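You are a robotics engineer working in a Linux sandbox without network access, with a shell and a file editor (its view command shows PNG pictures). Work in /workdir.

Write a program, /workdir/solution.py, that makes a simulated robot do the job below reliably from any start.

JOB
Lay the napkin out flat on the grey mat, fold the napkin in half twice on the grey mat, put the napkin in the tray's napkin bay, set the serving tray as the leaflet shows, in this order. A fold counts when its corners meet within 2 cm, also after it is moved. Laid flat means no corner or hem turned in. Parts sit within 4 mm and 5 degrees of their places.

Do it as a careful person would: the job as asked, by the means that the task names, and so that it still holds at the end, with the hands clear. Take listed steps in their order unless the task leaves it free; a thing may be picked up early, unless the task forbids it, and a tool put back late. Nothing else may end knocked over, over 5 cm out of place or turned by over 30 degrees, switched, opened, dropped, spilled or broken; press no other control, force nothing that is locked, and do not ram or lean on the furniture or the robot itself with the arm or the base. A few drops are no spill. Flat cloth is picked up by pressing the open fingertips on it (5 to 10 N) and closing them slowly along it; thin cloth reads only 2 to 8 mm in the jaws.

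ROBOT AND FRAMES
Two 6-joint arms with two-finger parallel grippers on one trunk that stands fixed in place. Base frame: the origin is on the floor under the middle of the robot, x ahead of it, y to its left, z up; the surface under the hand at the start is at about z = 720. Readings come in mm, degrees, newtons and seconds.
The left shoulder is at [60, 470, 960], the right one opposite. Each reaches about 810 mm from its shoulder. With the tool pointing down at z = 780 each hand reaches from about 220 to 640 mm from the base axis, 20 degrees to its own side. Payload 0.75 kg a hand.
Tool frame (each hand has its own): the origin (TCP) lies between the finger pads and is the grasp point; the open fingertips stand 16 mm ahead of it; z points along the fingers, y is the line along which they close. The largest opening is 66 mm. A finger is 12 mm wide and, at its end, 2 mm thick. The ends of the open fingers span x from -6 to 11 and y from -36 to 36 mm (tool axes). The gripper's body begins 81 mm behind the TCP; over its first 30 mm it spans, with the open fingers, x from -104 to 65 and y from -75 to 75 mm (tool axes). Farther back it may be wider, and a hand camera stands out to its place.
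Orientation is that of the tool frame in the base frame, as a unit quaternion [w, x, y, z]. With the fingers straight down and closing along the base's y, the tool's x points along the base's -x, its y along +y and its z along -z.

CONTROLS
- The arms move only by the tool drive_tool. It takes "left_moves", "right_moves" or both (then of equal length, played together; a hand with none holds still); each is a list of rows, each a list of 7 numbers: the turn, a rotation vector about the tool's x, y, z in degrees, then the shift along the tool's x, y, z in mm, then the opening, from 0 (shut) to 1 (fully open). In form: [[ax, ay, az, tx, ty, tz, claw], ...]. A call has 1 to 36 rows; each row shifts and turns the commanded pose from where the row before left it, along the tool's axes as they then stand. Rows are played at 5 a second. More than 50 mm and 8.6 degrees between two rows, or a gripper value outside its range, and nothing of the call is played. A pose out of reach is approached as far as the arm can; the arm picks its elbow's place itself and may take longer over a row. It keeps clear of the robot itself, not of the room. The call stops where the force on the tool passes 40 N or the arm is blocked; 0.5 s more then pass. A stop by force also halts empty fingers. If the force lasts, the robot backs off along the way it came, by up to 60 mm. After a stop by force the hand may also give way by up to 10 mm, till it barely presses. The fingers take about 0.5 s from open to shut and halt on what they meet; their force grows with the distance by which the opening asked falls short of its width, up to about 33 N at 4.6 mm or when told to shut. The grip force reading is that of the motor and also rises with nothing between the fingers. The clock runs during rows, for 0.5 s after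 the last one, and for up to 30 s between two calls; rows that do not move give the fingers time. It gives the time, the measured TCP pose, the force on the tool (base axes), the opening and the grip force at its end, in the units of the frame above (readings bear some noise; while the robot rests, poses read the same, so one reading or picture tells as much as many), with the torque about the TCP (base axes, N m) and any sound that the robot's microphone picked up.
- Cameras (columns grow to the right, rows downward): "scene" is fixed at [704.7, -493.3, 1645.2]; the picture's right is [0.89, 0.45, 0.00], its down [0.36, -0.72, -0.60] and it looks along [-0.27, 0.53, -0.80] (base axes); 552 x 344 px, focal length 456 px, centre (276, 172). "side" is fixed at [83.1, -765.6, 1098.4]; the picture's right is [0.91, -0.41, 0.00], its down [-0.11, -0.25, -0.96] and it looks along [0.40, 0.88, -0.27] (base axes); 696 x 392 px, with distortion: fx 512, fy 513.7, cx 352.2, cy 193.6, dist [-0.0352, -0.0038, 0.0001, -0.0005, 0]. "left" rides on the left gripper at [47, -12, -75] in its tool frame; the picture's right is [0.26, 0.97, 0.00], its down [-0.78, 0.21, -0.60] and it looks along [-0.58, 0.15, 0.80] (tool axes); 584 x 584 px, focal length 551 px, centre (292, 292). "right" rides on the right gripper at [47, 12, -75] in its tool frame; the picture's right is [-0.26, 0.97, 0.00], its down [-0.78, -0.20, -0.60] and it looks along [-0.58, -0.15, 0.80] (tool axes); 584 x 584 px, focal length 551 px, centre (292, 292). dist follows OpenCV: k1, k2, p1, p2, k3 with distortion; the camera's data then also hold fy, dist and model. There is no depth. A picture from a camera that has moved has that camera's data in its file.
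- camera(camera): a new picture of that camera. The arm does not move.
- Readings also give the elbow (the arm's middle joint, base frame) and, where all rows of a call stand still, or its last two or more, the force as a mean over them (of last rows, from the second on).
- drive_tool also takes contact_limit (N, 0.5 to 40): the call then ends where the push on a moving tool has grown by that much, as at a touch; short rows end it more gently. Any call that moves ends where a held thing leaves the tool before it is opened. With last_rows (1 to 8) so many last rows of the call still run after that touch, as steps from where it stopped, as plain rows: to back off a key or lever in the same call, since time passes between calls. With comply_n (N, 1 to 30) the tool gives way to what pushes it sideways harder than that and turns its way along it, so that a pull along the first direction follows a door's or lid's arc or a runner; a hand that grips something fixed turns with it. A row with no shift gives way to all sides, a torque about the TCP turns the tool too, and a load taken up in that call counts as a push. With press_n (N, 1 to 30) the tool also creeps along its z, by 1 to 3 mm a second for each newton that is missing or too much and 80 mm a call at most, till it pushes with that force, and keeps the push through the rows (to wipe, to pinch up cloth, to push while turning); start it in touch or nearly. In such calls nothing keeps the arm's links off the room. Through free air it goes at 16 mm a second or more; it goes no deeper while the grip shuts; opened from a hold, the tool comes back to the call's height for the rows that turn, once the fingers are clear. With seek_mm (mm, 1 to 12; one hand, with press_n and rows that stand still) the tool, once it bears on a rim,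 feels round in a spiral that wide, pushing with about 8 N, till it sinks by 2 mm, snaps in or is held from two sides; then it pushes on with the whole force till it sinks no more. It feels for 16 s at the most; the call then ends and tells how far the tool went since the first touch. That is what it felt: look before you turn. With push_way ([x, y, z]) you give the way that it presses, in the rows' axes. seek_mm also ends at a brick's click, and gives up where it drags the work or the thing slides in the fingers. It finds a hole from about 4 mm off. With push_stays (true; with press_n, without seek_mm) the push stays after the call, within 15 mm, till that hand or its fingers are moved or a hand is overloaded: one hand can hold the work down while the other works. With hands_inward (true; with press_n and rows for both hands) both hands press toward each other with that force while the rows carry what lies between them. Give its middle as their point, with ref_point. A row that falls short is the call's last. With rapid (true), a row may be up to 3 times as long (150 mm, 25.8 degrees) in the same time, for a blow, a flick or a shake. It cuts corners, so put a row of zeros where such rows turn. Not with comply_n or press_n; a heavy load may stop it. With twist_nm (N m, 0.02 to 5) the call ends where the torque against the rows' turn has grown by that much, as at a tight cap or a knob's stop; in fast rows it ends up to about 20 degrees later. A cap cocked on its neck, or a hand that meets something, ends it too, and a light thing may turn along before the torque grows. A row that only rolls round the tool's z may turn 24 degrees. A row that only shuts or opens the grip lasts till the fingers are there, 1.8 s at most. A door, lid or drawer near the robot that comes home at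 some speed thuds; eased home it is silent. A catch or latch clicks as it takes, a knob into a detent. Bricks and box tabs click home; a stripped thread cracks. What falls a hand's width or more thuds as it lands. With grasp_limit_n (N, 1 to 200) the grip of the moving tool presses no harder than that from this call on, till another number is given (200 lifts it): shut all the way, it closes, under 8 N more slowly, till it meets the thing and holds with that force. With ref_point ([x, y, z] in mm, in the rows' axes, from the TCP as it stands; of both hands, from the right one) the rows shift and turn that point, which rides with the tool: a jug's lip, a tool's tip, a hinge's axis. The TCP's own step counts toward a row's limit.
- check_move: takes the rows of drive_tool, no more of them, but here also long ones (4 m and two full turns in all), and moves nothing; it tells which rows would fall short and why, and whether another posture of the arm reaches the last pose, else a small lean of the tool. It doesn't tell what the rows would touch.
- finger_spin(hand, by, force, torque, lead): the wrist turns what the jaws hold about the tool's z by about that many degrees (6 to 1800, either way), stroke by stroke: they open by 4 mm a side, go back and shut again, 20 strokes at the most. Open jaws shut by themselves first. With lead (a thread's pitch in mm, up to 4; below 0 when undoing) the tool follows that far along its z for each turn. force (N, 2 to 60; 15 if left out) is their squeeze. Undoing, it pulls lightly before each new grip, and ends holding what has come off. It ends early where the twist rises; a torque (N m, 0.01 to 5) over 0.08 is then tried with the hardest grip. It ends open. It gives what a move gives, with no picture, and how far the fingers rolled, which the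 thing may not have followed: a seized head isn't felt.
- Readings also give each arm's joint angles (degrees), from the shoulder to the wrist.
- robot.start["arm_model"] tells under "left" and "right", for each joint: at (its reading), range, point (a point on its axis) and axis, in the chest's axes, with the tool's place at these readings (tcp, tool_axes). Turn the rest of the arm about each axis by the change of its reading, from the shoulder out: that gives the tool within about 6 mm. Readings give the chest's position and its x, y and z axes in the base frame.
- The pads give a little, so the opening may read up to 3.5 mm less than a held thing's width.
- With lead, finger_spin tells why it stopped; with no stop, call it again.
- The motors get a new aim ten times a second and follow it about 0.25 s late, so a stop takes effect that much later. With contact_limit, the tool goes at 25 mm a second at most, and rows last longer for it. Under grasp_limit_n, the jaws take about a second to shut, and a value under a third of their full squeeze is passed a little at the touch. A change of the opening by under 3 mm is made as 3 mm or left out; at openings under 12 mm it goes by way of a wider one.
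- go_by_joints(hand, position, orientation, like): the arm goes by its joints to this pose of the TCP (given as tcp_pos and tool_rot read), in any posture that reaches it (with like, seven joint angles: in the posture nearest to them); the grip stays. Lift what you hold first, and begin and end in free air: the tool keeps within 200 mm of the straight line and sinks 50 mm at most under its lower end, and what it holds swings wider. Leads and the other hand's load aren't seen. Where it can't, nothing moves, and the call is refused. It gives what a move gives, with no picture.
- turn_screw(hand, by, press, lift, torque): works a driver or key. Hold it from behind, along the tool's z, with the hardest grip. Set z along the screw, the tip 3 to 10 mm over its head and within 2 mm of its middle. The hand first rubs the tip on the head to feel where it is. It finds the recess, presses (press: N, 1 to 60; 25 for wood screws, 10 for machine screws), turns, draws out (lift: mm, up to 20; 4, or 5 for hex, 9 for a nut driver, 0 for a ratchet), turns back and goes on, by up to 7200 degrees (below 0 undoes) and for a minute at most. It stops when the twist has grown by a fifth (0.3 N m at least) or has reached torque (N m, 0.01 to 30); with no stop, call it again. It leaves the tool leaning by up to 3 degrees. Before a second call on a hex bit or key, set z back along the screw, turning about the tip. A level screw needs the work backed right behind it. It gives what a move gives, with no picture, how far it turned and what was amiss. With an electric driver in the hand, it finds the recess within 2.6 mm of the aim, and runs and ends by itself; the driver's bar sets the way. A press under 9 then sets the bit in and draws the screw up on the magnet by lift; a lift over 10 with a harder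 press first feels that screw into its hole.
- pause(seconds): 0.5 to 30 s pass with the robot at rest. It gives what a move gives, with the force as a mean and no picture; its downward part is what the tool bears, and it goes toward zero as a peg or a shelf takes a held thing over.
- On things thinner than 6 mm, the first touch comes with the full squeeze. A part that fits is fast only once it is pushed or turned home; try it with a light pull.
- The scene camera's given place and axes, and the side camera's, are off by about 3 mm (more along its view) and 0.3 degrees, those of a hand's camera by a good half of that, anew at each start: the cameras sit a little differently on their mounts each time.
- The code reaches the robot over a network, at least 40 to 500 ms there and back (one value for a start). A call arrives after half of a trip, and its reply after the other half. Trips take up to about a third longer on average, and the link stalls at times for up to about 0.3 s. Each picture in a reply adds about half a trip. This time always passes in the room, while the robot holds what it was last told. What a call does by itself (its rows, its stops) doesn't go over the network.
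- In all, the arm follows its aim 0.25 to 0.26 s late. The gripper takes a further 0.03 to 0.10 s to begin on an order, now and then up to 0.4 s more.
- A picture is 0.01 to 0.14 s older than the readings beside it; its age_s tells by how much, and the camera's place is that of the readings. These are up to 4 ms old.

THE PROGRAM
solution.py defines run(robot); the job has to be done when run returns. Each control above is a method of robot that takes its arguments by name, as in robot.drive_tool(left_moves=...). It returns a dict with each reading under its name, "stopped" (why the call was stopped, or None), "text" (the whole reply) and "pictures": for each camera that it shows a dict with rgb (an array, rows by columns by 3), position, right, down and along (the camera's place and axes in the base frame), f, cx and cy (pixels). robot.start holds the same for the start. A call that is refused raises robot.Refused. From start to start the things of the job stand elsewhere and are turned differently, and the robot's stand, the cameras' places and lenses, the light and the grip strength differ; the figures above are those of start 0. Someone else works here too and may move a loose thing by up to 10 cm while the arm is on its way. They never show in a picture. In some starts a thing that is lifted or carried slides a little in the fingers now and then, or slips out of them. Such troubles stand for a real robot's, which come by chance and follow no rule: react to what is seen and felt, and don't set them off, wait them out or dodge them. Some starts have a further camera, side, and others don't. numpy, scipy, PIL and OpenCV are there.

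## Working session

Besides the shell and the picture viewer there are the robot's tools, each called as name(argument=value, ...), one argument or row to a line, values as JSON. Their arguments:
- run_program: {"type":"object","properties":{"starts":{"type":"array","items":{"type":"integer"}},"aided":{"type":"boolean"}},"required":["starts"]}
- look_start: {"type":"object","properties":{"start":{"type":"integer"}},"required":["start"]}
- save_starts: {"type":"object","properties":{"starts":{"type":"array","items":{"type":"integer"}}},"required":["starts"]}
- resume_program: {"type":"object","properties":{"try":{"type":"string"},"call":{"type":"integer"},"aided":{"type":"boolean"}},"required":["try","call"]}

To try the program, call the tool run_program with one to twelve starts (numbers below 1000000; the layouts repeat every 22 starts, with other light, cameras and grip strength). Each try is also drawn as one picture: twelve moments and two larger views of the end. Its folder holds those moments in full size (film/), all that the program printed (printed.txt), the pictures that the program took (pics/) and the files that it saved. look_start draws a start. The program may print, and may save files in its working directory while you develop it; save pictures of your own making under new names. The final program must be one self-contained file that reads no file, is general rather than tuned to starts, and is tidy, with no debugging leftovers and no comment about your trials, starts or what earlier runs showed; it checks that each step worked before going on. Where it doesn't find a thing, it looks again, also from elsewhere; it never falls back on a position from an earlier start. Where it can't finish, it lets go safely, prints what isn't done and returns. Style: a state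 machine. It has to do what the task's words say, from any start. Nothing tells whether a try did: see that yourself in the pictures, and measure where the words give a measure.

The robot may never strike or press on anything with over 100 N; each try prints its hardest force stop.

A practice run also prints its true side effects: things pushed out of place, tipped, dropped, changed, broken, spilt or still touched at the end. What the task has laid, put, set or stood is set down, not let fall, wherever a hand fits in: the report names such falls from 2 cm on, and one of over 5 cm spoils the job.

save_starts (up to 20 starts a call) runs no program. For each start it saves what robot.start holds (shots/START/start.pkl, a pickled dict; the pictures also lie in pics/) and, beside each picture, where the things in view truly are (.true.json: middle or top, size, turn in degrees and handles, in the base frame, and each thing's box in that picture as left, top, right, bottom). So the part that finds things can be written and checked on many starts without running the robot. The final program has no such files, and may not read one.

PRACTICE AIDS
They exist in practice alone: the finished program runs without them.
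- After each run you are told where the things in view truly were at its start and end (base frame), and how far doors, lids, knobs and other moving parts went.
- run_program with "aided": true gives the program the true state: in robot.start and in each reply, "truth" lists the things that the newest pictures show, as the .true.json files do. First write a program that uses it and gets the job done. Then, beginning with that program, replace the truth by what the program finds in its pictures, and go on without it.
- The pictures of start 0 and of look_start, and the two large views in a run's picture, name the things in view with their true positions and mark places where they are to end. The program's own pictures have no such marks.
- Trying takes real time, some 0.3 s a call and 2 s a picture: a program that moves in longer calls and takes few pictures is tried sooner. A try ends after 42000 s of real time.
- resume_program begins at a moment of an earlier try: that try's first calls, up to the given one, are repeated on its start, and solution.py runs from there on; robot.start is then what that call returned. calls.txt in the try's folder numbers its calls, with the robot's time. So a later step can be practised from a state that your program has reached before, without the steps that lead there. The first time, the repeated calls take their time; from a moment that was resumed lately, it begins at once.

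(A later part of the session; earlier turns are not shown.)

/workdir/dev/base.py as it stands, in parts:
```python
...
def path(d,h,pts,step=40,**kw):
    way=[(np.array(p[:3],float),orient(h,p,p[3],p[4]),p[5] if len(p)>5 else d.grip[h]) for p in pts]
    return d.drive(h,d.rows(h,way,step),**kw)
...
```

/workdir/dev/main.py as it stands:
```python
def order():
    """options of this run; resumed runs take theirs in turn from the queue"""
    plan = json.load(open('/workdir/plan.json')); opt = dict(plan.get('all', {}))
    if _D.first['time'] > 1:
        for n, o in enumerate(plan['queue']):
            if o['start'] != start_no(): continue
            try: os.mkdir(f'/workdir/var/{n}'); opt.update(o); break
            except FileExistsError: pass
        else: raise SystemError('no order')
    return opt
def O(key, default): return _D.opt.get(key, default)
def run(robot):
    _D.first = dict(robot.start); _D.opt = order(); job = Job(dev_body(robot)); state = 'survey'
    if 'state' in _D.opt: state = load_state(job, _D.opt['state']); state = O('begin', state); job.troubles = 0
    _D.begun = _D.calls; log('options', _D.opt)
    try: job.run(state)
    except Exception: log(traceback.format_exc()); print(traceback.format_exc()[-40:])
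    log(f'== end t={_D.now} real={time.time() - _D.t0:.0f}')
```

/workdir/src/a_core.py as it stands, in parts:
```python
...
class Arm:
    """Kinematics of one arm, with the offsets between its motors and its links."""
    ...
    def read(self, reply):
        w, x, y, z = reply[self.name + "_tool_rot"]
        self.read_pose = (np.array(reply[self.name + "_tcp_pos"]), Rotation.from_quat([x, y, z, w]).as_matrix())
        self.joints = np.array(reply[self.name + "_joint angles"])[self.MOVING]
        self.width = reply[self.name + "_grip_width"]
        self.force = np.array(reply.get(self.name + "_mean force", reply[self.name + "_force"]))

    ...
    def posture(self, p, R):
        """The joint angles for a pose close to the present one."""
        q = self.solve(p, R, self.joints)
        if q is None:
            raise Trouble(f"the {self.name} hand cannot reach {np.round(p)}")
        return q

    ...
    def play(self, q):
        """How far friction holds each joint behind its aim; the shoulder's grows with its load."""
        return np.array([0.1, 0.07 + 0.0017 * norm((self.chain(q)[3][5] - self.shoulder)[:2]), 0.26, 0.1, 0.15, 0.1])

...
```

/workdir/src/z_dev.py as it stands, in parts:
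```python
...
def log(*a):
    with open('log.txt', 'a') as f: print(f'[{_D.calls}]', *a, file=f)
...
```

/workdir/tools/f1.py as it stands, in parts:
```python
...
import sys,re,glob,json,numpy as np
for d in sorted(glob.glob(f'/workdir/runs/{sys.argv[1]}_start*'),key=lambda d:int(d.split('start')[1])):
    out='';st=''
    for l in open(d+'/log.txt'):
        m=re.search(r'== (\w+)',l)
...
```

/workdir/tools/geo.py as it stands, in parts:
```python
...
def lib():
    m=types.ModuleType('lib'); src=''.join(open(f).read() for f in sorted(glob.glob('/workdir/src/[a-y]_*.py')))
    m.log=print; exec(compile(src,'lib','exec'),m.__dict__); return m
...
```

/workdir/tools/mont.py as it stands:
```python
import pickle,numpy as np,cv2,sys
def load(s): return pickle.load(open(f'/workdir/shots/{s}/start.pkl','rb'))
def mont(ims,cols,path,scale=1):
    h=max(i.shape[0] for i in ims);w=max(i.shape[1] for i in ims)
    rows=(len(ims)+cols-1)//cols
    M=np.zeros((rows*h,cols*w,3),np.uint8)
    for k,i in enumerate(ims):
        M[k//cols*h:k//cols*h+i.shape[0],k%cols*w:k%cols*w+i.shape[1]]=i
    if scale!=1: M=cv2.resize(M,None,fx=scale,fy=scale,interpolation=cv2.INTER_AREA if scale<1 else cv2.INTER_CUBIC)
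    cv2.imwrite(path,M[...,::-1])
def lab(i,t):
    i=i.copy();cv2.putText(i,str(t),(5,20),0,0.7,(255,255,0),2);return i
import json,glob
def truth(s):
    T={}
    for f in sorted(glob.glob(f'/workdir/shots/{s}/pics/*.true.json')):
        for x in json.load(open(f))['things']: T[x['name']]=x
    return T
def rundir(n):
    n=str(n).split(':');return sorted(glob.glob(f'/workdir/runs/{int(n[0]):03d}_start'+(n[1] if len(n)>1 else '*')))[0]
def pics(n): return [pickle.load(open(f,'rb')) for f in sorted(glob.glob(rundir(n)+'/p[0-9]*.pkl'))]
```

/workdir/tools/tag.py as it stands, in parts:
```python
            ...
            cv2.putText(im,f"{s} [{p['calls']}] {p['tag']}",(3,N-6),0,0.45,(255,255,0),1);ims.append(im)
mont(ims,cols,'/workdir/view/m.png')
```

```bash
cd /workdir; cat > tools/seat.py <<'E'
"""seat.py RUN: one line for each seating"""
import sys,re,glob
for d in sorted(glob.glob(f'/workdir/runs/{sys.argv[1]}_start*'),key=lambda d:int(d.split('start')[1])):
    out=''
    def v(l): return [float(x) for x in re.findall(r'\[([^\]]*)\]',l)[1].split()]
    for l in open(d+'/log.txt'):
        if '   move ' in l: m=re.search(r'move (\S+ \S+) (\w)\w+ lean (\S+) rolls \((.*?)\)',l); out+=f"\n{d.split('start')[1]:>3} {l.split()[0]} {m[1][:3]}{m[1].split()[1][:3]} {m[2]} {m[3]} ({m[4]})"
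        elif '  over ' in l: out+=' o%.0f,%.0f,%.0f'%tuple(v(l))
        elif '  down ' in l: out+=' d%.1f'%v(l)[2]
        elif '  above ' in l: out+=' a'+l.split()[-1]
        elif '  push ' in l: out+=' p%s:%.1f'%(l.split()[2],v(l)[2])
        elif 'SHORT' in l and out: out+=' S'
        elif '!!' in l and out: out+=' !!'+l.split()[2]
        elif 'verify' in l and out and '|' not in out.split('\n')[-1]:
            m=re.search(r"proud (\S+) (\S+) \('TRUE', array\(\[(.*?)\]\), 'tilt', (\d+)",l); out+=f" | {m[1]} T {m[3].replace(' ','')} {m[4]}" if m else ' |'
    print(out,end='')
print()
E
python3 tools/seat.py 176 | cut -c1-150
```

```text
  0 [62] salpot l 10 (20, 0) o-1,1,-4 d1.8 p4:-0.1 a2.6 p8:-0.6 | -1.0 T 1.,-2.5,-14. 0
  0 [86] orepot r 25 (0, 0) o-0,-1,-5 d2.2 p4:-0.0 a2.4 p8:-0.2 | -1.0 T -1.6,-0.5,-14. 0
  0 [111] peppot r 45 (80, 0) o-0,-0,-1 d1.7 p4:-0.1 a1.7 p8:-0.3 | -0.2 T 1.9,2.2,-14. 0
  0 [132] oilcru r 15 (0, 0) o-1,1,0 d4.3 p3:0.0 p5:0.0
  0 [153] oilcru l 15 (0, 0) o1,-0,1 d1.1 p4:-0.0 a1.1 p8:-0.0 | -2.2 T 0.6,-0.5,-14.5 0
  0 [177] blulid r 45 (0, 0) o-1,1,0 d-0.1 p4:-0.3 a1.5 p10:-0.5 p17:-0.6 p25:-0.9 | 2.0 T 1.,1.,-7.5 0
  0 [204] grelid r 25 (-40, 0) o3,1,3 d-0.6 p4:-0.3 a0.8 p10:-0.3 p17:-0.5 p25:-0.6 | 4.0 T 0.,0.,-7.5 0 o-1,1,-0 d2.9 p6:-0.1 p14:-0.8 p22:-0.9 p29:-
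  0 [245] blalid r 35 (100, 0) o0,2,1 d0.9 p4:-0.2 a2.3 p10:-0.5 p17:-0.7 p25:-0.7 | 0.0 T 0.,0.,-7.5 0
  0 [268] yelsto r 20 (0, 60) o-0,2,1 d5.3 p3:0.0 p5:0.0
  0 [289] yelsto l 15 (-60, 0) o-0,-0,-0 d2.1 p4:-1.8 a5.8 p10:-2.8 p17:-4.3 p25:-4.5 | -1.5 T 0.,0.,-11.5 0
  1 [61] salpot r 35 (0, 0) !!carry_part
  1 [97] salpot r 35 (0, 0) !!take_part !!find_parts !!find_parts !!find_parts
  3 [61] salpot r 30 (0, 0) o-0,-1,-4 d2.2 p4:-0.1 a2.3 p8:-0.5 | -3.0 T 0.3,2.,-14. 0
  3 [84] orepot r 20 (0, 0) o-1,-0,-5 d1.7 p4:-0.0 a1.8 p8:-0.3 | -3.0 T -0.9,1.1,-14. 0
  3 [107] peppot r 20 (0, 0) o-0,-1,-4 d2.3 p4:-0.0 a2.3 p8:-0.2 | -3.0 T 0.8,1.1,-14. 0
  3 [130] oilcru r 50 (0, 0) o1,-3,-2 d3.3 p4:-0.0 a3.8 p8:-0.3 | -3.0 T -0.9,-2.3,-14.5 0
  3 [155] blulid r 30 (-80, 0) o-1,-1,-10 d7.8 p4:-5.0 a3.8 p10:-2.6 p17:-3.0 p25:-3.0 | 2.0 T -1.,0.,-7.5 0
  3 [180] grelid r 15 (0, 0) o-2,-2,-8 d4.3 p4:-3.2 a3.3 p10:-1.9 p17:-2.2 p25:-2.3 | 2.5 T 1.,0.,-7.5 0
  3 [205] blalid r 20 (0, 0) o4,-0,3 d-1.2 p4:-0.3 a-0.0 p10:-0.2 p17:-0.3 p25:-0.4 | -2.0 T -1.,0.,-7.5 0
  3 [230] yelsto r 45 (0, 0) o-1,0,-12 d2.8 p4:-2.0 a6.0 p10:-3.1 p17:-3.6 p25:-3.9 | -0.5 T 0.,1.,-9.5 3
  4 [61] salpot r 30 (-20, 0) o-2,-3,-9 d16.4 p4:-0.1 a16.7 o-1,-5,-9 d17.4 p4:0.3 a18.0 o1,-5,-10 d18.0 p4:0.2 a18.2 o-2,-1,-8 d16.4 p4:0.1 a16.6 o-2
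  4 [141] salpot r 30 (-20, 0) o-2,-3,-9 d2.6 p4:0.0 a2.8 p8:-0.6 | -0.5 T 0.9,-1.7,-14. 0
  4 [164] orepot r 20 (0, 0) o-2,-3,-7 d2.2 p4:-0.1 a2.4 p8:-0.2 | -0.3 T -0.,2.8,-14. 0
  4 [187] peppot r 20 (0, 0) !!take_part
  4 [211] peppot r 20 (0, 0) o-2,-1,-5 d1.2 p4:-0.1 a2.2 p8:-1.5 | -1.0 T 1.7,2.2,-14. 0
  4 [234] oilcru r 45 (0, 0) o0,-1,-1 d2.7 p4:-0.1 a2.6 p8:-0.2 | -2.3 T -1.6,0.1,-14.5 0
  4 [259] blulid r 25 (0, 0) o-2,2,-4 d1.6 p4:-3.1 a0.4 p10:-0.5 p17:-0.5 p25:-0.6 | 2.0 T 0.,-1.,-7.5 0
  4 [284] grelid r 15 (0, 0) o1,1,2 d-0.3 p4:-0.2 a0.9 p10:-0.1 p17:-0.2 p25:-0.3 | 6.0 T 1.,0.,-7.5 0 o-3,-5,-12 d6.5 p6:-3.8 p14:-6.9 p22:-7.0 p29:-
  4 [321] blalid r 15 (0, 0) o-1,-0,-2 d0.5 p4:-1.6 a0.4 p10:-0.3 p17:-0.4 p25:-0.4 | -2.5 T -1.,0.,-7.5 0
  4 [346] yelsto r 40 (0, 0) o1,-1,-1 d2.7 p4:0.1 a7.7 p10:-3.2 p17:-6.3 p25:-6.6 | -0.5 T 0.,0.,-10.5 2 !!check_tray !!check_tray !!check_tray
  8 [62] salpot l 20 (0, 0) o-3,-0,-3 d2.1 p4:0.0 a3.2 p8:-1.4 | -3.0 T 2.3,0.,-14. 0
  8 [83] orepot r 30 (0, 40) o3,6,14 d19.4 p3:-3.1 p5:-5.4
  8 [105] orepot l 15 (0, -20) !!take_part
  8 [126] orepot r 0 (0, -20) !!take_part
  8 [148] orepot r 0 (0, -20) !!take_part
  8 [170] orepot r 0 (0, -20) !!take_part
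  8 [195] orepot l 20 (-120, -20) !!take_part
  9 [59] salpot r 10 (0, -40) o0,0,0 d-0.3 p3:-0.2 p5:-0.2
  9 [80] salpot l 40 (-40, 0) o0,-0,-0 d1.7 p4:0.0 a1.8 p8:-0.1 | -5.5 T 1.6,-2.4,-14. 0
  9 [104] orepot r 45 (0, 0) o0,-0,-0 d1.7 p4:-0.0 a1.7 p8:-0.1 | -5.0 T 0.5,1.,-14. 0 !!aim_at_seat !!aim_at_seat !!aim_at_seat !!aim_at_seat !!aim_a
 10 [62] salpot l 15 (-60, -20) !!take_part
 10 [94] salpot l 15 (0, -20) o-0,0,-1 d2.4 p4:-0.0 a2.4 p8:-0.1 | -5.0 T 1.7,-0.5,-14. 0
 10 [115] orepot r 15 (-20, 0) o1,-0,-0 d0.4 p3:-0.2 p5:-0.3
 10 [137] orepot l 15 (0, -20) o-0,-0,-3 d3.0 p4:-0.1 a2.8 p8:-0.1 | -5.5 T 0.7,0.3,-14. 0
 10 [161] peppot r 55 (60, 0) o-2,-0,-3 d0.3 S p4:0.0 a3.6 p8:-1.6 | -5.0 T -0.3,2.1,-14. 0
 10 [185] oilcru l 25 (0, 0) o-0,-0,0 d2.2 p4:0.0 a2.4 p8:-0.1 | -5.8 T 0.8,0.7,-14.5 0
 10 [206] blulid r 25 (0, 40) o2,1,1 d1.9 p3:-0.3 p5:-0.4
 10 [228] blulid l 15 (20, 0) o1,-1,2 d0.1 p4:-0.0 a1.7 p10:-0.9 p17:-0.9 p25:-1.1 | 3.5 T 1.,0.,-7.5 0 o1,-0,-0 d-1.1 p6:-1.2 p14:-1.3 p22:-1.3 p29:-
 10 [265] grelid l 15 (0, 0) o0,0,-1 d-0.4 p4:-0.3 a0.8 p10:-0.9 p17:-1.4 p25:-1.6 | -1.0 T -1.,1.,-7.5 0
 10 [291] blalid r 45 (0, 0) o-1,-2,-3 d-1.7 p4:-0.4 a-0.3 p10:0.3 p17:0.5 p25:0.3 | 3.0 T 0.,0.,-7.5 0
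 10 [317] yelsto l 15 (0, 0) o-0,-1,1 d0.7 p4:-0.3 a6.1 p10:-2.7 p17:-5.9 p25:-6.9 | -3.0 T 0.,0.,-11.5 0
 12 [61] salpot r 50 (20, 0) o1,-3,-4 d0.7 p4:-0.0 a0.8 p8:0.0 | -0.9 T -0.7,1.,-14. 0
 12 [85] orepot r 30 (0, 0) o-2,-1,-4 d2.1 p4:-0.0 a2.0 p8:-0.0 | -1.2 T 0.1,1.1,-14. 0
 12 [108] peppot r 20 (0, 0) o-1,-0,-4 d1.3 p4:0.2 a2.8 p8:-1.2 | -1.8 T -1.2,1.1,-14. 0
 12 [129] oilcru r 20 (0, 0) o2,1,2 d5.1 p3:0.2 p5:-0.1
 12 [150] oilcru l 40 (-60, 0) o-2,0,-4 d1.0 p4:-0.1 a1.1 p8:-0.3 | -4.7 T 0.6,-3.,-14.5 0
 12 [174] blulid r 40 (0, 0) o-1,-1,-6 d2.2 p4:-0.2 a4.0 p10:-3.3 p17:-3.2 p25:-3.1 | 4.5 T 0.,1.,-7.5 0 o-0,-0,0 d5.9 p6:0.9 p14:0.9 p22:1.2 p29:1.4
 12 [211] grelid r 25 (0, 0) o-2,-0,-8 d3.9 p4:-4.0 a1.9 p10:-0.1 p17:-0.2 p25:-0.0 | 2.0 T -1.,0.,-7.5 0
 12 [236] blalid r 15 (0, 0) !!take_part
 12 [268] blalid r 15 (0, 0) o-0,-1,-6 d0.3 p4:-0.0 a1.8 p10:-0.3 p17:-0.5 p25:-0.7 | 1.5 T -1.,0.,-7.5 0
 12 [293] yelsto r 55 (0, 0) S o0,0,1 d2.1 p4:-1.6 a5.8 p10:-2.5 S p17:-2.5 S p25:-2.3 S | -1.5 T -41.,-32.,-59.5 87 !!check_part !!aim_at_seat !!find
 13 [79] salpot r 40 (0, 40) o1,0,-2 d2.9 p3:0.1 p5:0.2
 13 [100] salpot l 35 (-60, 0) o-3,0,-7 d2.5 p4:-0.2 a3.8 p8:-1.7 | -3.0 T 1.1,-1.4,-14. 0
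 13 [124] orepot r 40 (0, 0) S S o-3,-3,-12 d2.5 p4:-0.1 a2.6 p8:-0.2 | -2.6 T 0.3,2.,-14. 0
 13 [149] peppot r 20 (0, 0) o-4,-2,-11 d2.2 p4:-0.1 a2.1 p8:-0.1 | -3.0 T -0.1,1.1,-14. 0
 13 [170] oilcru r 20 (0, 0) o-0,-3,-11 d3.0 p3:0.1 p5:-0.0
 13 [191] oilcru l 20 (0, 0) o-2,-0,-8 d2.5 p4:-0.0 a2.7 p8:-0.3 | -4.2 T -1.9,0.7,-14.5 0
 13 [212] blulid r 40 (0, 40) !!take_part
 13 [237] blulid r 55 (20, 0) o0,-1,-0 d-1.4 p4:-0.1 a0.3 p10:-0.4 p17:-0.6 p25:-0.8 | 3.5 T 1.,1.,-7.5 0 o1,-1,-1 d5.3 p6:-0.1 p14:-0.5 p22:-0.8 p29:
 13 [278] grelid r 30 (0, 0) o-0,0,-0 d-0.4 p4:-0.3 a1.1 p10:-0.5 p17:-0.2 p25:-0.4 | 2.5 T -1.,-1.,-7.5 0
 13 [303] blalid r 20 (0, 0) o1,0,-3 d3.8 p4:-4.0 a2.0 p10:-0.6 p17:-0.7 p25:-0.8 | 3.5 T 1.,0.,-7.5 0 o0,-0,0 d0.2 p6:-0.1 p14:-0.3 p22:-0.5 p29:-0.6
 13 [338] yelsto r 10 (0, -40) o1,-1,0 d2.2 p3:0.0 p5:-0.0
 13 [359] yelsto l 35 (-40, 0) o-0,-1,1 d2.0 p4:-0.4 a6.9 p10:-2.3 p17:-3.3 p25:-3.6 | 1.5 T 0.,0.,-8.5 1
 18 [62] salpot l 30 (0, 0) o0,1,0 d0.6 p4:0.0 a0.6 p8:0.0 | -1.8 T 0.5,-2.4,-14. 0
 18 [85] orepot l 15 (0, 0) o-0,1,-1 d1.5 p4:-0.1 a1.4 p8:-0.2 | -1.8 T 1.3,-1.,-14. 0
 18 [108] peppot l 35 (0, -20) o-0,1,-1 d1.0 p4:-0.1 a1.1 p8:-0.1 | -1.0 T 0.1,-0.6,-14. 0
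 18 [131] oilcru l 50 (0, -20) !!carry_part !!put_back
 18 [164] oilcru l 35 (0, -20) o-0,-1,-0 d1.5 p4:-0.1 a1.5 p8:-0.2 | -3.0 T 0.7,0.2,-14.5 0
 18 [185] blulid r 15 (0, 0) o1,1,1 d1.2 p3:-0.2 p5:-0.0
 18 [207] blulid l 15 (0, 0) o1,-1,2 d0.9 p4:-2.0 a0.4 p10:-0.3 p17:-0.5 p25:-0.6 | 3.0 T 0.,0.,-7.5 0
 18 [230] grelid r -5 (-40, 0) o-0,0,-0 d2.0 p3:-0.0 p5:0.1
 18 [252] grelid l 10 (0, 0) o2,-2,1 d-0.1 p4:-0.2 a1.2 p10:-0.2 p17:-2.1 p25:-2.3 | 1.0 T -1.,0.,-7.5 0
 18 [278] blalid r 50 (80, 0) o0,1,2 d4.0 p4:-0.7 a4.6 p10:-1.4 S p17:-1.6 S p25:-4.1 | -0.5 T -1.,-1.,-7.5 0 !!check_part
 18 [325] yelsto r 25 (0, 60) o-1,-4,-6 d1.6 p3:-0.2 p5:-0.2
 18 [346] yelsto l 15 (-60, 0) o-1,-0,0 d0.9 p4:-1.5 a4.9 p10:-3.9 p17:-3.9 p25:-4.7 | 5.5 T 0.,-1.,-11.5 0 o-0,-0,-1 d-0.9 p6:-0.7 p14:-0.8 p22:-1.0 
```

```bash
cd /workdir; cat > /tmp/sag.py <<'E'
import sys,re,pickle,glob;sys.path.insert(0,'/workdir/tools')
from geo import *
S=lib()
class U(pickle.Unpickler):
    def persistent_load(s,k): return k
for no in (0,3,4,9,10,12,13):
    d=f'/workdir/runs/176_start{no}';T=open(d+'/text.txt').read();B={int(b.split()[0]):b for b in T.split('--- ')[1:]}
    for f in sorted(glob.glob(d+'/s0*_seat_part.pkl'))[:8:2]:
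        name,c,arms,*_=U(open(f,'rb')).load()
        while 'left_tcp_pos' not in B[c]: c-=1
        st=dict(load(0))
        for l in B[c].splitlines()[1:]:
            k,_,v=l.partition(': ')
            try: st[k]=json.loads(v)
            except: pass
        for n,a in zip(('left','right'),arms):
            if a[3]==0:
                A=S.Arm(n,st);print(no,c,n,'read',A.read_pose[0],'read-cmd',A.read_pose[0]-a[2][0],'lag',A.posture(*a[2])-A.posture(*A.read_pose),'slack',a[5][:3],'play',A.play(A.joints)[1].round(2),'F',A.force)
E
python3 /tmp/sag.py | cut -c1-220
```

```text
0 71 left read [491.1 126.5 790.9] read-cmd [ -2.97   1.69 -14.82] lag [ 0.01 -1.68  0.27 -0.21 -0.06  0.24] slack [-1.   -0.8  -0.43] play 0.96 F [ 8.9 -8.3 -4.6]
0 120 right read [459.9 -10.6 807.7] read-cmd [-3.01 -1.98 -0.37] lag [-0.08  0.43 -0.58 -1.22 -0.5   1.27] slack [-1.  1. -1.] play 0.86 F [-4.9 -5.7  2.8]
0 186 right read [489.7 117.5 839.4] read-cmd [ 0.09 -0.22 -1.12] lag [-0.05 -0.16  0.2   0.52 -0.22 -0.74] slack [ 1.  1. -1.] play 1.06 F [-11.1 -13.    1.7]
0 254 right read [460.9  -6.  840.2] read-cmd [-0.93 -1.56 -0.02] lag [-0.02  0.3  -0.57  0.38  0.26 -0.47] slack [ 1.  1. -1.] play 0.91 F [-6.4 -7.8  1. ]
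3 70 right read [614.9 -61.4 846.9] read-cmd [-0.21 -1.66 -3.53] lag [ 0.01 -0.46  0.46  0.37 -0.65 -0.29] slack [ 1.  1. -1.] play 1.07 F [-14.4  -9.6  -0.8]
3 116 right read [ 600.2 -188.8  808.7] read-cmd [-1.55 -1.45 -1.03] lag [ 0.03  0.16 -0.44  0.09 -0.03  0.04] slack [-0.2  1.  -1. ] play 0.99 F [-10.   -4.9   0.7]
3 164 right read [613.2 -55.6 838.3] read-cmd [ 1.45 -0.34 -1.58] lag [ 0.05 -0.89  1.57  0.19 -1.01 -0.04] slack [-0.07  1.   -1.  ] play 1.07 F [-12.9 -10.2   0. ]
3 214 right read [ 603.7 -182.4  838.6] read-cmd [-0.25 -1.72 -0.61] lag [ 0.09 -0.14  0.26  0.14 -0.62 -0.38] slack [ 1.  1. -1.] play 1.0 F [-11.3  -5.8  -0.7]
4 70 right read [577.4 -31.8 797.1] read-cmd [ 0.7  -2.23 -2.26] lag [ 0.11 -0.38  0.5   0.35 -0.7  -0.27] slack [ 1.  1. -1.] play 1.05 F [-10.7  -8.9   1.7]
4 173 right read [572.6 -83.3 804.3] read-cmd [-0.35 -3.39 -2.95] lag [ 0.17  0.08 -0.64  0.19  0.13 -0.14] slack [ 1.  1. -1.] play 1.05 F [-11.2  -7.9   1.1]
4 243 right read [562.2  40.7 854.1] read-cmd [-0.52 -5.11 -7.18] lag [ 0.1   0.17 -1.31  1.05  0.2  -0.69] slack [ 1.  1. -1.] play 1.05 F [-9.  -9.6  0. ]
4 293 right read [573.  -85.2 833.4] read-cmd [ 0.6  -5.28 -2.61] lag [ 0.41  0.76 -1.95 -0.02  0.92  0.06] slack [ 1.  1. -1.] play 1.07 F [-12.6  -9.4   0.1]
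9 89 left read [600.6  69.7 808.4] read-cmd [-2.42  0.77 -1.12] lag [ 0.09  0.25 -0.54 -1.27 -0.15  1.04] slack [-1.  1. -1.] play 1.0 F [-10.7   7.9   1.8]
10 103 left read [548.4 218.8 808.3] read-cmd [-3.03  1.77 -1.57] lag [-0.01  0.17 -0.56  0.18 -0.18 -0.38] slack [-1.  1. -1.] play 0.92 F [-9.7  4.5  0.9]
10 170 right read [520.8  90.2 832. ] read-cmd [  1.26  -5.52 -12.44] lag [ 0.31 -0.77 -0.08  0.29 -0.75  0.57] slack [ 1.  1. -1.] play 1.03 F [ -7.7 -11.3   1. ]
10 237 left read [544.2 221.  838.8] read-cmd [-2.1   0.17 -1.13] lag [-0.14  0.03 -0.21  0.2  -0.23 -0.4 ] slack [-1.  1. -1.] play 0.91 F [-8.5  5.3  0. ]
10 300 right read [517.4  91.9 837.1] read-cmd [-2.01 -2.74  0.25] lag [-0.04  1.51 -3.15  0.45  1.99 -0.22] slack [ 1.  1. -1.] play 1.06 F [ -9.6 -11.3   1.4]
12 71 right read [626.6 -38.7 795. ] read-cmd [-0.94 -2.72 -2.73] lag [ 0.16  0.1  -0.43 -0.43 -0.32  0.59] slack [ 1.  1. -1.] play 1.03 F [-12.1 -10.    2.8]
12 117 right read [ 611.6 -162.1  800.1] read-cmd [-0.2   0.64 -2.66] lag [-0.09 -0.62  0.79  0.1  -0.58  0.31] slack [-0.51  1.   -1.  ] play 1.04 F [-13.4  -6.7   0.8]
12 183 right read [624.4 -35.7 828.8] read-cmd [ 1.68 -0.2  -1.38] lag [ 0.05 -1.24  2.46  0.23 -1.84 -0.1 ] slack [ 1.  1. -1.] play 1.08 F [-14.8 -11.1   0.8]
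12 277 right read [ 612.  -162.8  835.4] read-cmd [2.59 0.38 0.56] lag [ 0.04 -1.55  3.2   0.15 -1.98 -0.47] slack [ 1.  1. -1.] play 1.07 F [-15.2  -8.7   0.1]
13 109 left read [603.9  38.3 805.9] read-cmd [-0.25  2.31 -2.01] lag [ 0.1  -0.08 -0.02  0.15 -0.48 -0.32] slack [ 1.  1. -1.] play 1.05 F [-11.3   9.7   0.9]
13 158 right read [597.2 -93.3 800.9] read-cmd [-1.77 -2.51 -8.3 ] lag [-0.01 -0.88  0.4   0.38 -0.65 -0.23] slack [-1.  1. -1.] play 1.08 F [-16.2 -10.3  -0.2]
13 246 right read [606.   20.6 824.5] read-cmd [ 0.47 -4.21 -9.96] lag [ 0.19 -0.63 -0.19  1.11 -0.15 -1.14] slack [ 1.  1. -1.] play 1.05 F [-11.8 -11.6   1.8]
13 312 right read [594.3 -92.7 832.5] read-cmd [-1.01 -2.7  -7.05] lag [-0.07 -0.79  0.46  0.77 -0.72 -0.93] slack [-0.76  1.   -1.  ] play 1.08 F [-14.7 -10.1   0.2]
```

```bash
cd /workdir; python3 - <<'E'
import sys;sys.path.insert(0,'tools')
from geo import *
S=lib();ims=[]
for run,lo,hi in (('176:8',86,107),('176:18',131,145)):
    for p in pics(run):
        if lo<=p['calls']<=hi:
            im=cv2.resize(p['rgb'][::-1,::-1],(330,330),interpolation=cv2.INTER_AREA);cv2.putText(im,f"{run} {p['calls']} {p['tag']}",(3,320),0,0.5,(255,255,0),1);ims.append(im)
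            print(run,p['calls'],p['tag'],[(t['name'][:9],[int(x) for x in t['centre']]) for t in p['truth'] if 'centre' in t and 'mat' not in t['name']])
mont(ims,5,'view/m.png')
E
grep "move" runs/176_start8/log.txt | head -2;  grep -A30 -- "--- 140 " runs/176_start18/text.txt | grep -i "stop\|sound" | cut -c1-400
```

```text
176:8 86 part! [('napkin', [513, 597, 733]), ('serving t', [443, 173, 730]), ('oil cruet', [500, -188, 767]), ('yellow st', [632, -152, 733]), ('salt pot', [567, 216, 749]), ('blue lid', [351, -159, 732]), ('oregano p', [621, -63, 743]), ('green lid', [309, -61, 732]), ('pepper po', [534, -86, 743]), ('black lid', [277, -147, 732]), ('tray leaf', [776, 40, 853]), ('sea salt ', [533, -320, 740]), ('caper jar', [443, -325, 753]), ('shipping ', [593, -445, 795])]
176:8 92 held! [('napkin', [513, 597, 733]), ('serving t', [443, 173, 730]), ('oil cruet', [500, -188, 767]), ('yellow st', [632, -152, 733]), ('salt pot', [567, 216, 749]), ('blue lid', [351, -159, 732]), ('oregano p', [621, -63, 743]), ('green lid', [309, -61, 732]), ('pepper po', [534, -86, 743]), ('black lid', [277, -147, 732]), ('tray leaf', [776, 40, 853]), ('sea salt ', [533, -320, 740]), ('caper jar', [443, -325, 753]), ('label fee', [619, -445, 757])]
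176:8 94 carried! [('napkin', [513, 597, 733]), ('serving t', [443, 173, 730]), ('oil cruet', [500, -188, 767]), ('yellow st', [632, -152, 733]), ('salt pot', [567, 216, 749]), ('blue lid', [351, -159, 732]), ('oregano p', [306, -66, 799]), ('green lid', [309, -61, 732]), ('pepper po', [534, -86, 743]), ('black lid', [277, -147, 732]), ('olive oil', [312, -325, 740]), ('caper jar', [443, -325, 753]), ('sea salt ', [533, -320, 740]), ('brown car', [285, -490, 728])]
176:8 105 inspect! [('napkin', [513, 597, 733]), ('serving t', [443, 173, 730]), ('oil cruet', [500, -188, 767]), ('yellow st', [632, -152, 733]), ('salt pot', [567, 216, 749]), ('blue lid', [351, -159, 732]), ('oregano p', [266, -7, 742]), ('green lid', [310, -63, 732]), ('pepper po', [534, -86, 743]), ('black lid', [277, -147, 732]), ('tray leaf', [776, 40, 853]), ('brown car', [285, -490, 728]), ('olive oil', [312, -325, 740]), ('brown car', [368, -490, 728])]
176:8 107 part! [('napkin', [513, 597, 733]), ('serving t', [443, 173, 730]), ('oil cruet', [500, -188, 767]), ('yellow st', [632, -152, 733]), ('salt pot', [567, 216, 749]), ('blue lid', [351, -159, 732]), ('oregano p', [266, -7, 742]), ('green lid', [310, -63, 732]), ('pepper po', [534, -86, 743]), ('black lid', [277, -147, 732]), ('olive oil', [312, -325, 740]), ('brown car', [285, -490, 728]), ('caper jar', [443, -325, 753]), ('brown car', [368, -490, 728])]
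176:18 131 inspect! [('napkin', [432, 546, 727]), ('serving t', [374, 179, 730]), ('oil cruet', [503, -117, 767]), ('yellow st', [572, -83, 733]), ('salt pot', [492, 231, 749]), ('blue lid', [464, -202, 732]), ('oregano p', [504, 169, 749]), ('green lid', [235, -243, 732]), ('pepper po', [514, 105, 749]), ('black lid', [209, -98, 732]), ('olive oil', [262, -375, 740]), ('caper jar', [393, -375, 753]), ('brown car', [318, -540, 728]), ('brown car', [235, -540, 728])]
176:18 133 part! [('napkin', [432, 546, 727]), ('serving t', [374, 179, 730]), ('oil cruet', [503, -117, 767]), ('yellow st', [572, -83, 733]), ('salt pot', [492, 231, 749]), ('blue lid', [464, -202, 732]), ('oregano p', [504, 169, 749]), ('green lid', [235, -243, 732]), ('pepper po', [514, 105, 749]), ('black lid', [209, -98, 732]), ('tray leaf', [704, -18, 853]), ('sea salt ', [483, -370, 740]), ('caper jar', [393, -375, 753]), ('olive oil', [262, -375, 740])]
176:18 139 held! [('napkin', [432, 546, 727]), ('serving t', [374, 179, 730]), ('oil cruet', [504, -116, 768]), ('yellow st', [572, -83, 733]), ('salt pot', [492, 231, 749]), ('blue lid', [464, -202, 732]), ('oregano p', [504, 169, 749]), ('green lid', [235, -243, 732]), ('pepper po', [514, 105, 749]), ('black lid', [209, -98, 732]), ('tray leaf', [704, -18, 853]), ('sea salt ', [483, -370, 740]), ('caper jar', [393, -375, 753]), ('olive oil', [262, -375, 740])]
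176:18 144 tray! [('napkin', [432, 546, 727]), ('serving t', [374, 179, 730]), ('oil cruet', [484, -87, 767]), ('yellow st', [572, -83, 733]), ('salt pot', [492, 231, 749]), ('blue lid', [464, -202, 732]), ('oregano p', [504, 169, 749]), ('green lid', [235, -243, 732]), ('pepper po', [514, 105, 749]), ('black lid', [209, -98, 732]), ('olive oil', [262, -375, 740]), ('caper jar', [393, -375, 753]), ('brown car', [318, -540, 728]), ('brown car', [235, -540, 728])]
[62]    move salt pot left lean 20 rolls (0, 0) cost 5 rise 46 to [559.3 218.  726. ]
[83]    move oregano pot right lean 30 rolls (0, 40) cost 26 rise 64 to [300. -66. 720.]
stops so far: 1, the hardest at 40 N
stopped in row 6 (left hand): the force on the tool passed its limit at 40 N (the readings are from after the stop); the commanded pose is now the measured one
```

View /workdir/view/m.png

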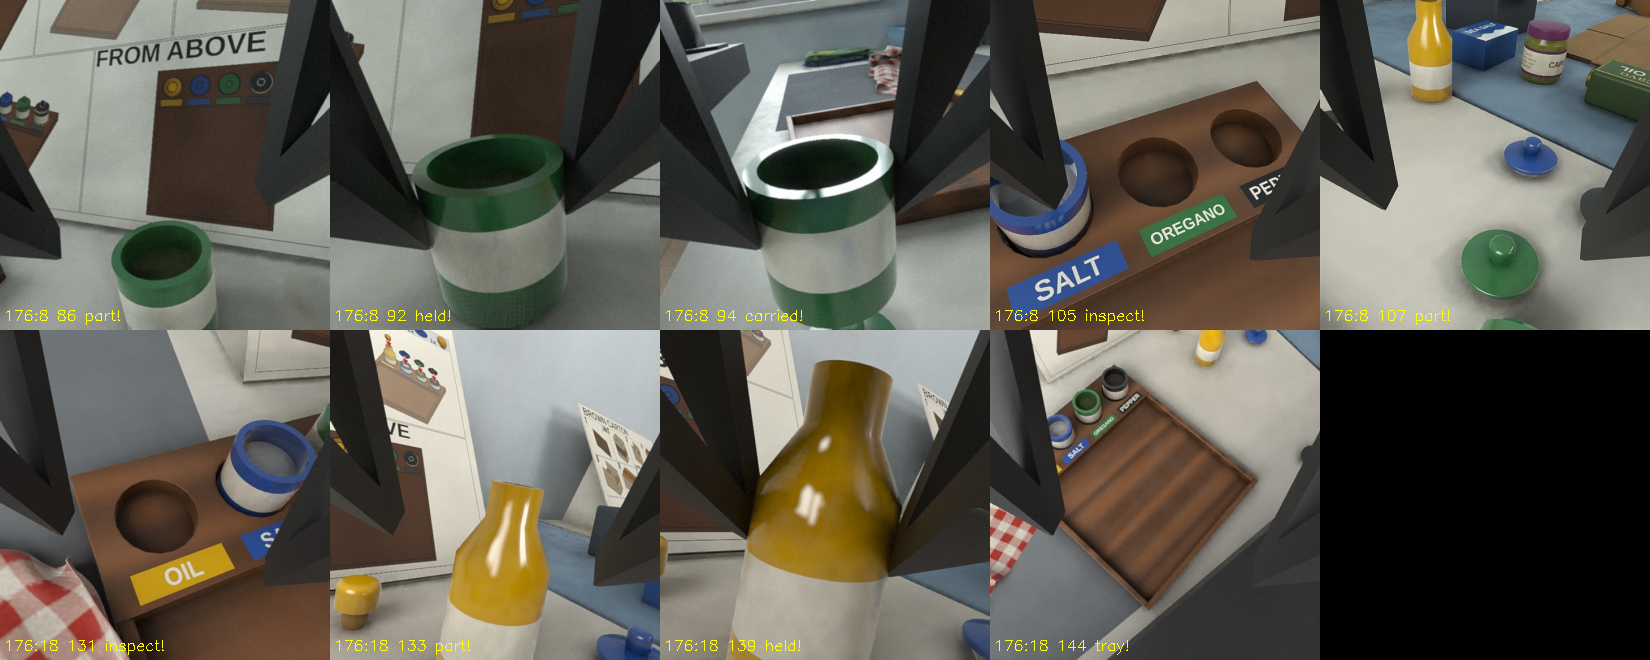

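```bash
cd /workdir && wc -l src/*.py dev/main.py && cat src/a_core.py
```

```text
   649 src/a_core.py
    71 src/b_calib.py
    99 src/c_plan.py
   182 src/d_cloth_sight.py
   107 src/e_part_sight.py
   532 src/f_cloth.py
   371 src/g_parts.py
    95 src/h_job.py
   107 src/z_dev.py
    18 dev/main.py
  2231 total
"""Lay out and fold a napkin, put it in the tray's bay and set the condiment tray.

Lengths are in mm and angles in degrees; places are in the robot's base frame.
"""
import warnings

import cv2
import numpy as np
from scipy import ndimage
from scipy.optimize import least_squares
from scipy.spatial.transform import Rotation

TABLE = 720.0
UP = np.array([0.0, 0.0, 1.0])


class Trouble(Exception):
    """A step did not work out."""


# ---------------------------------------------------------------- geometry

def turn(*vector):
    return Rotation.from_rotvec(np.ravel(vector), degrees=True).as_matrix()


def turn_vector(matrix):
    return Rotation.from_matrix(matrix).as_rotvec(degrees=True)


def turn_between(a, b):
    axis = np.cross(a, b)
    return turn(unit(axis) * np.degrees(np.arctan2(norm(axis), np.dot(a, b))))


def norm(v):
    return np.linalg.norm(v, axis=-1)


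def unit(v):
    v = np.asarray(v, float)
    return v / np.maximum(norm(v), 1e-9)[..., None]


def heading(angle):
    angle = np.radians(angle)
    return np.stack([np.cos(angle), np.sin(angle), 0 * angle], -1)


def bearing(v):
    return np.degrees(np.arctan2(v[..., 1], v[..., 0]))


def wrap(angle, period=360.0):
    return (angle + period / 2) % period - period / 2


def at(p, z):
    return np.insert(np.asarray(p, float)[..., :2], 2, z, axis=-1)


def ease(t):
    return t * t * (3 - 2 * t)


# -------------------------------------------------------------------- arms

JAW = 66.0          # widest opening
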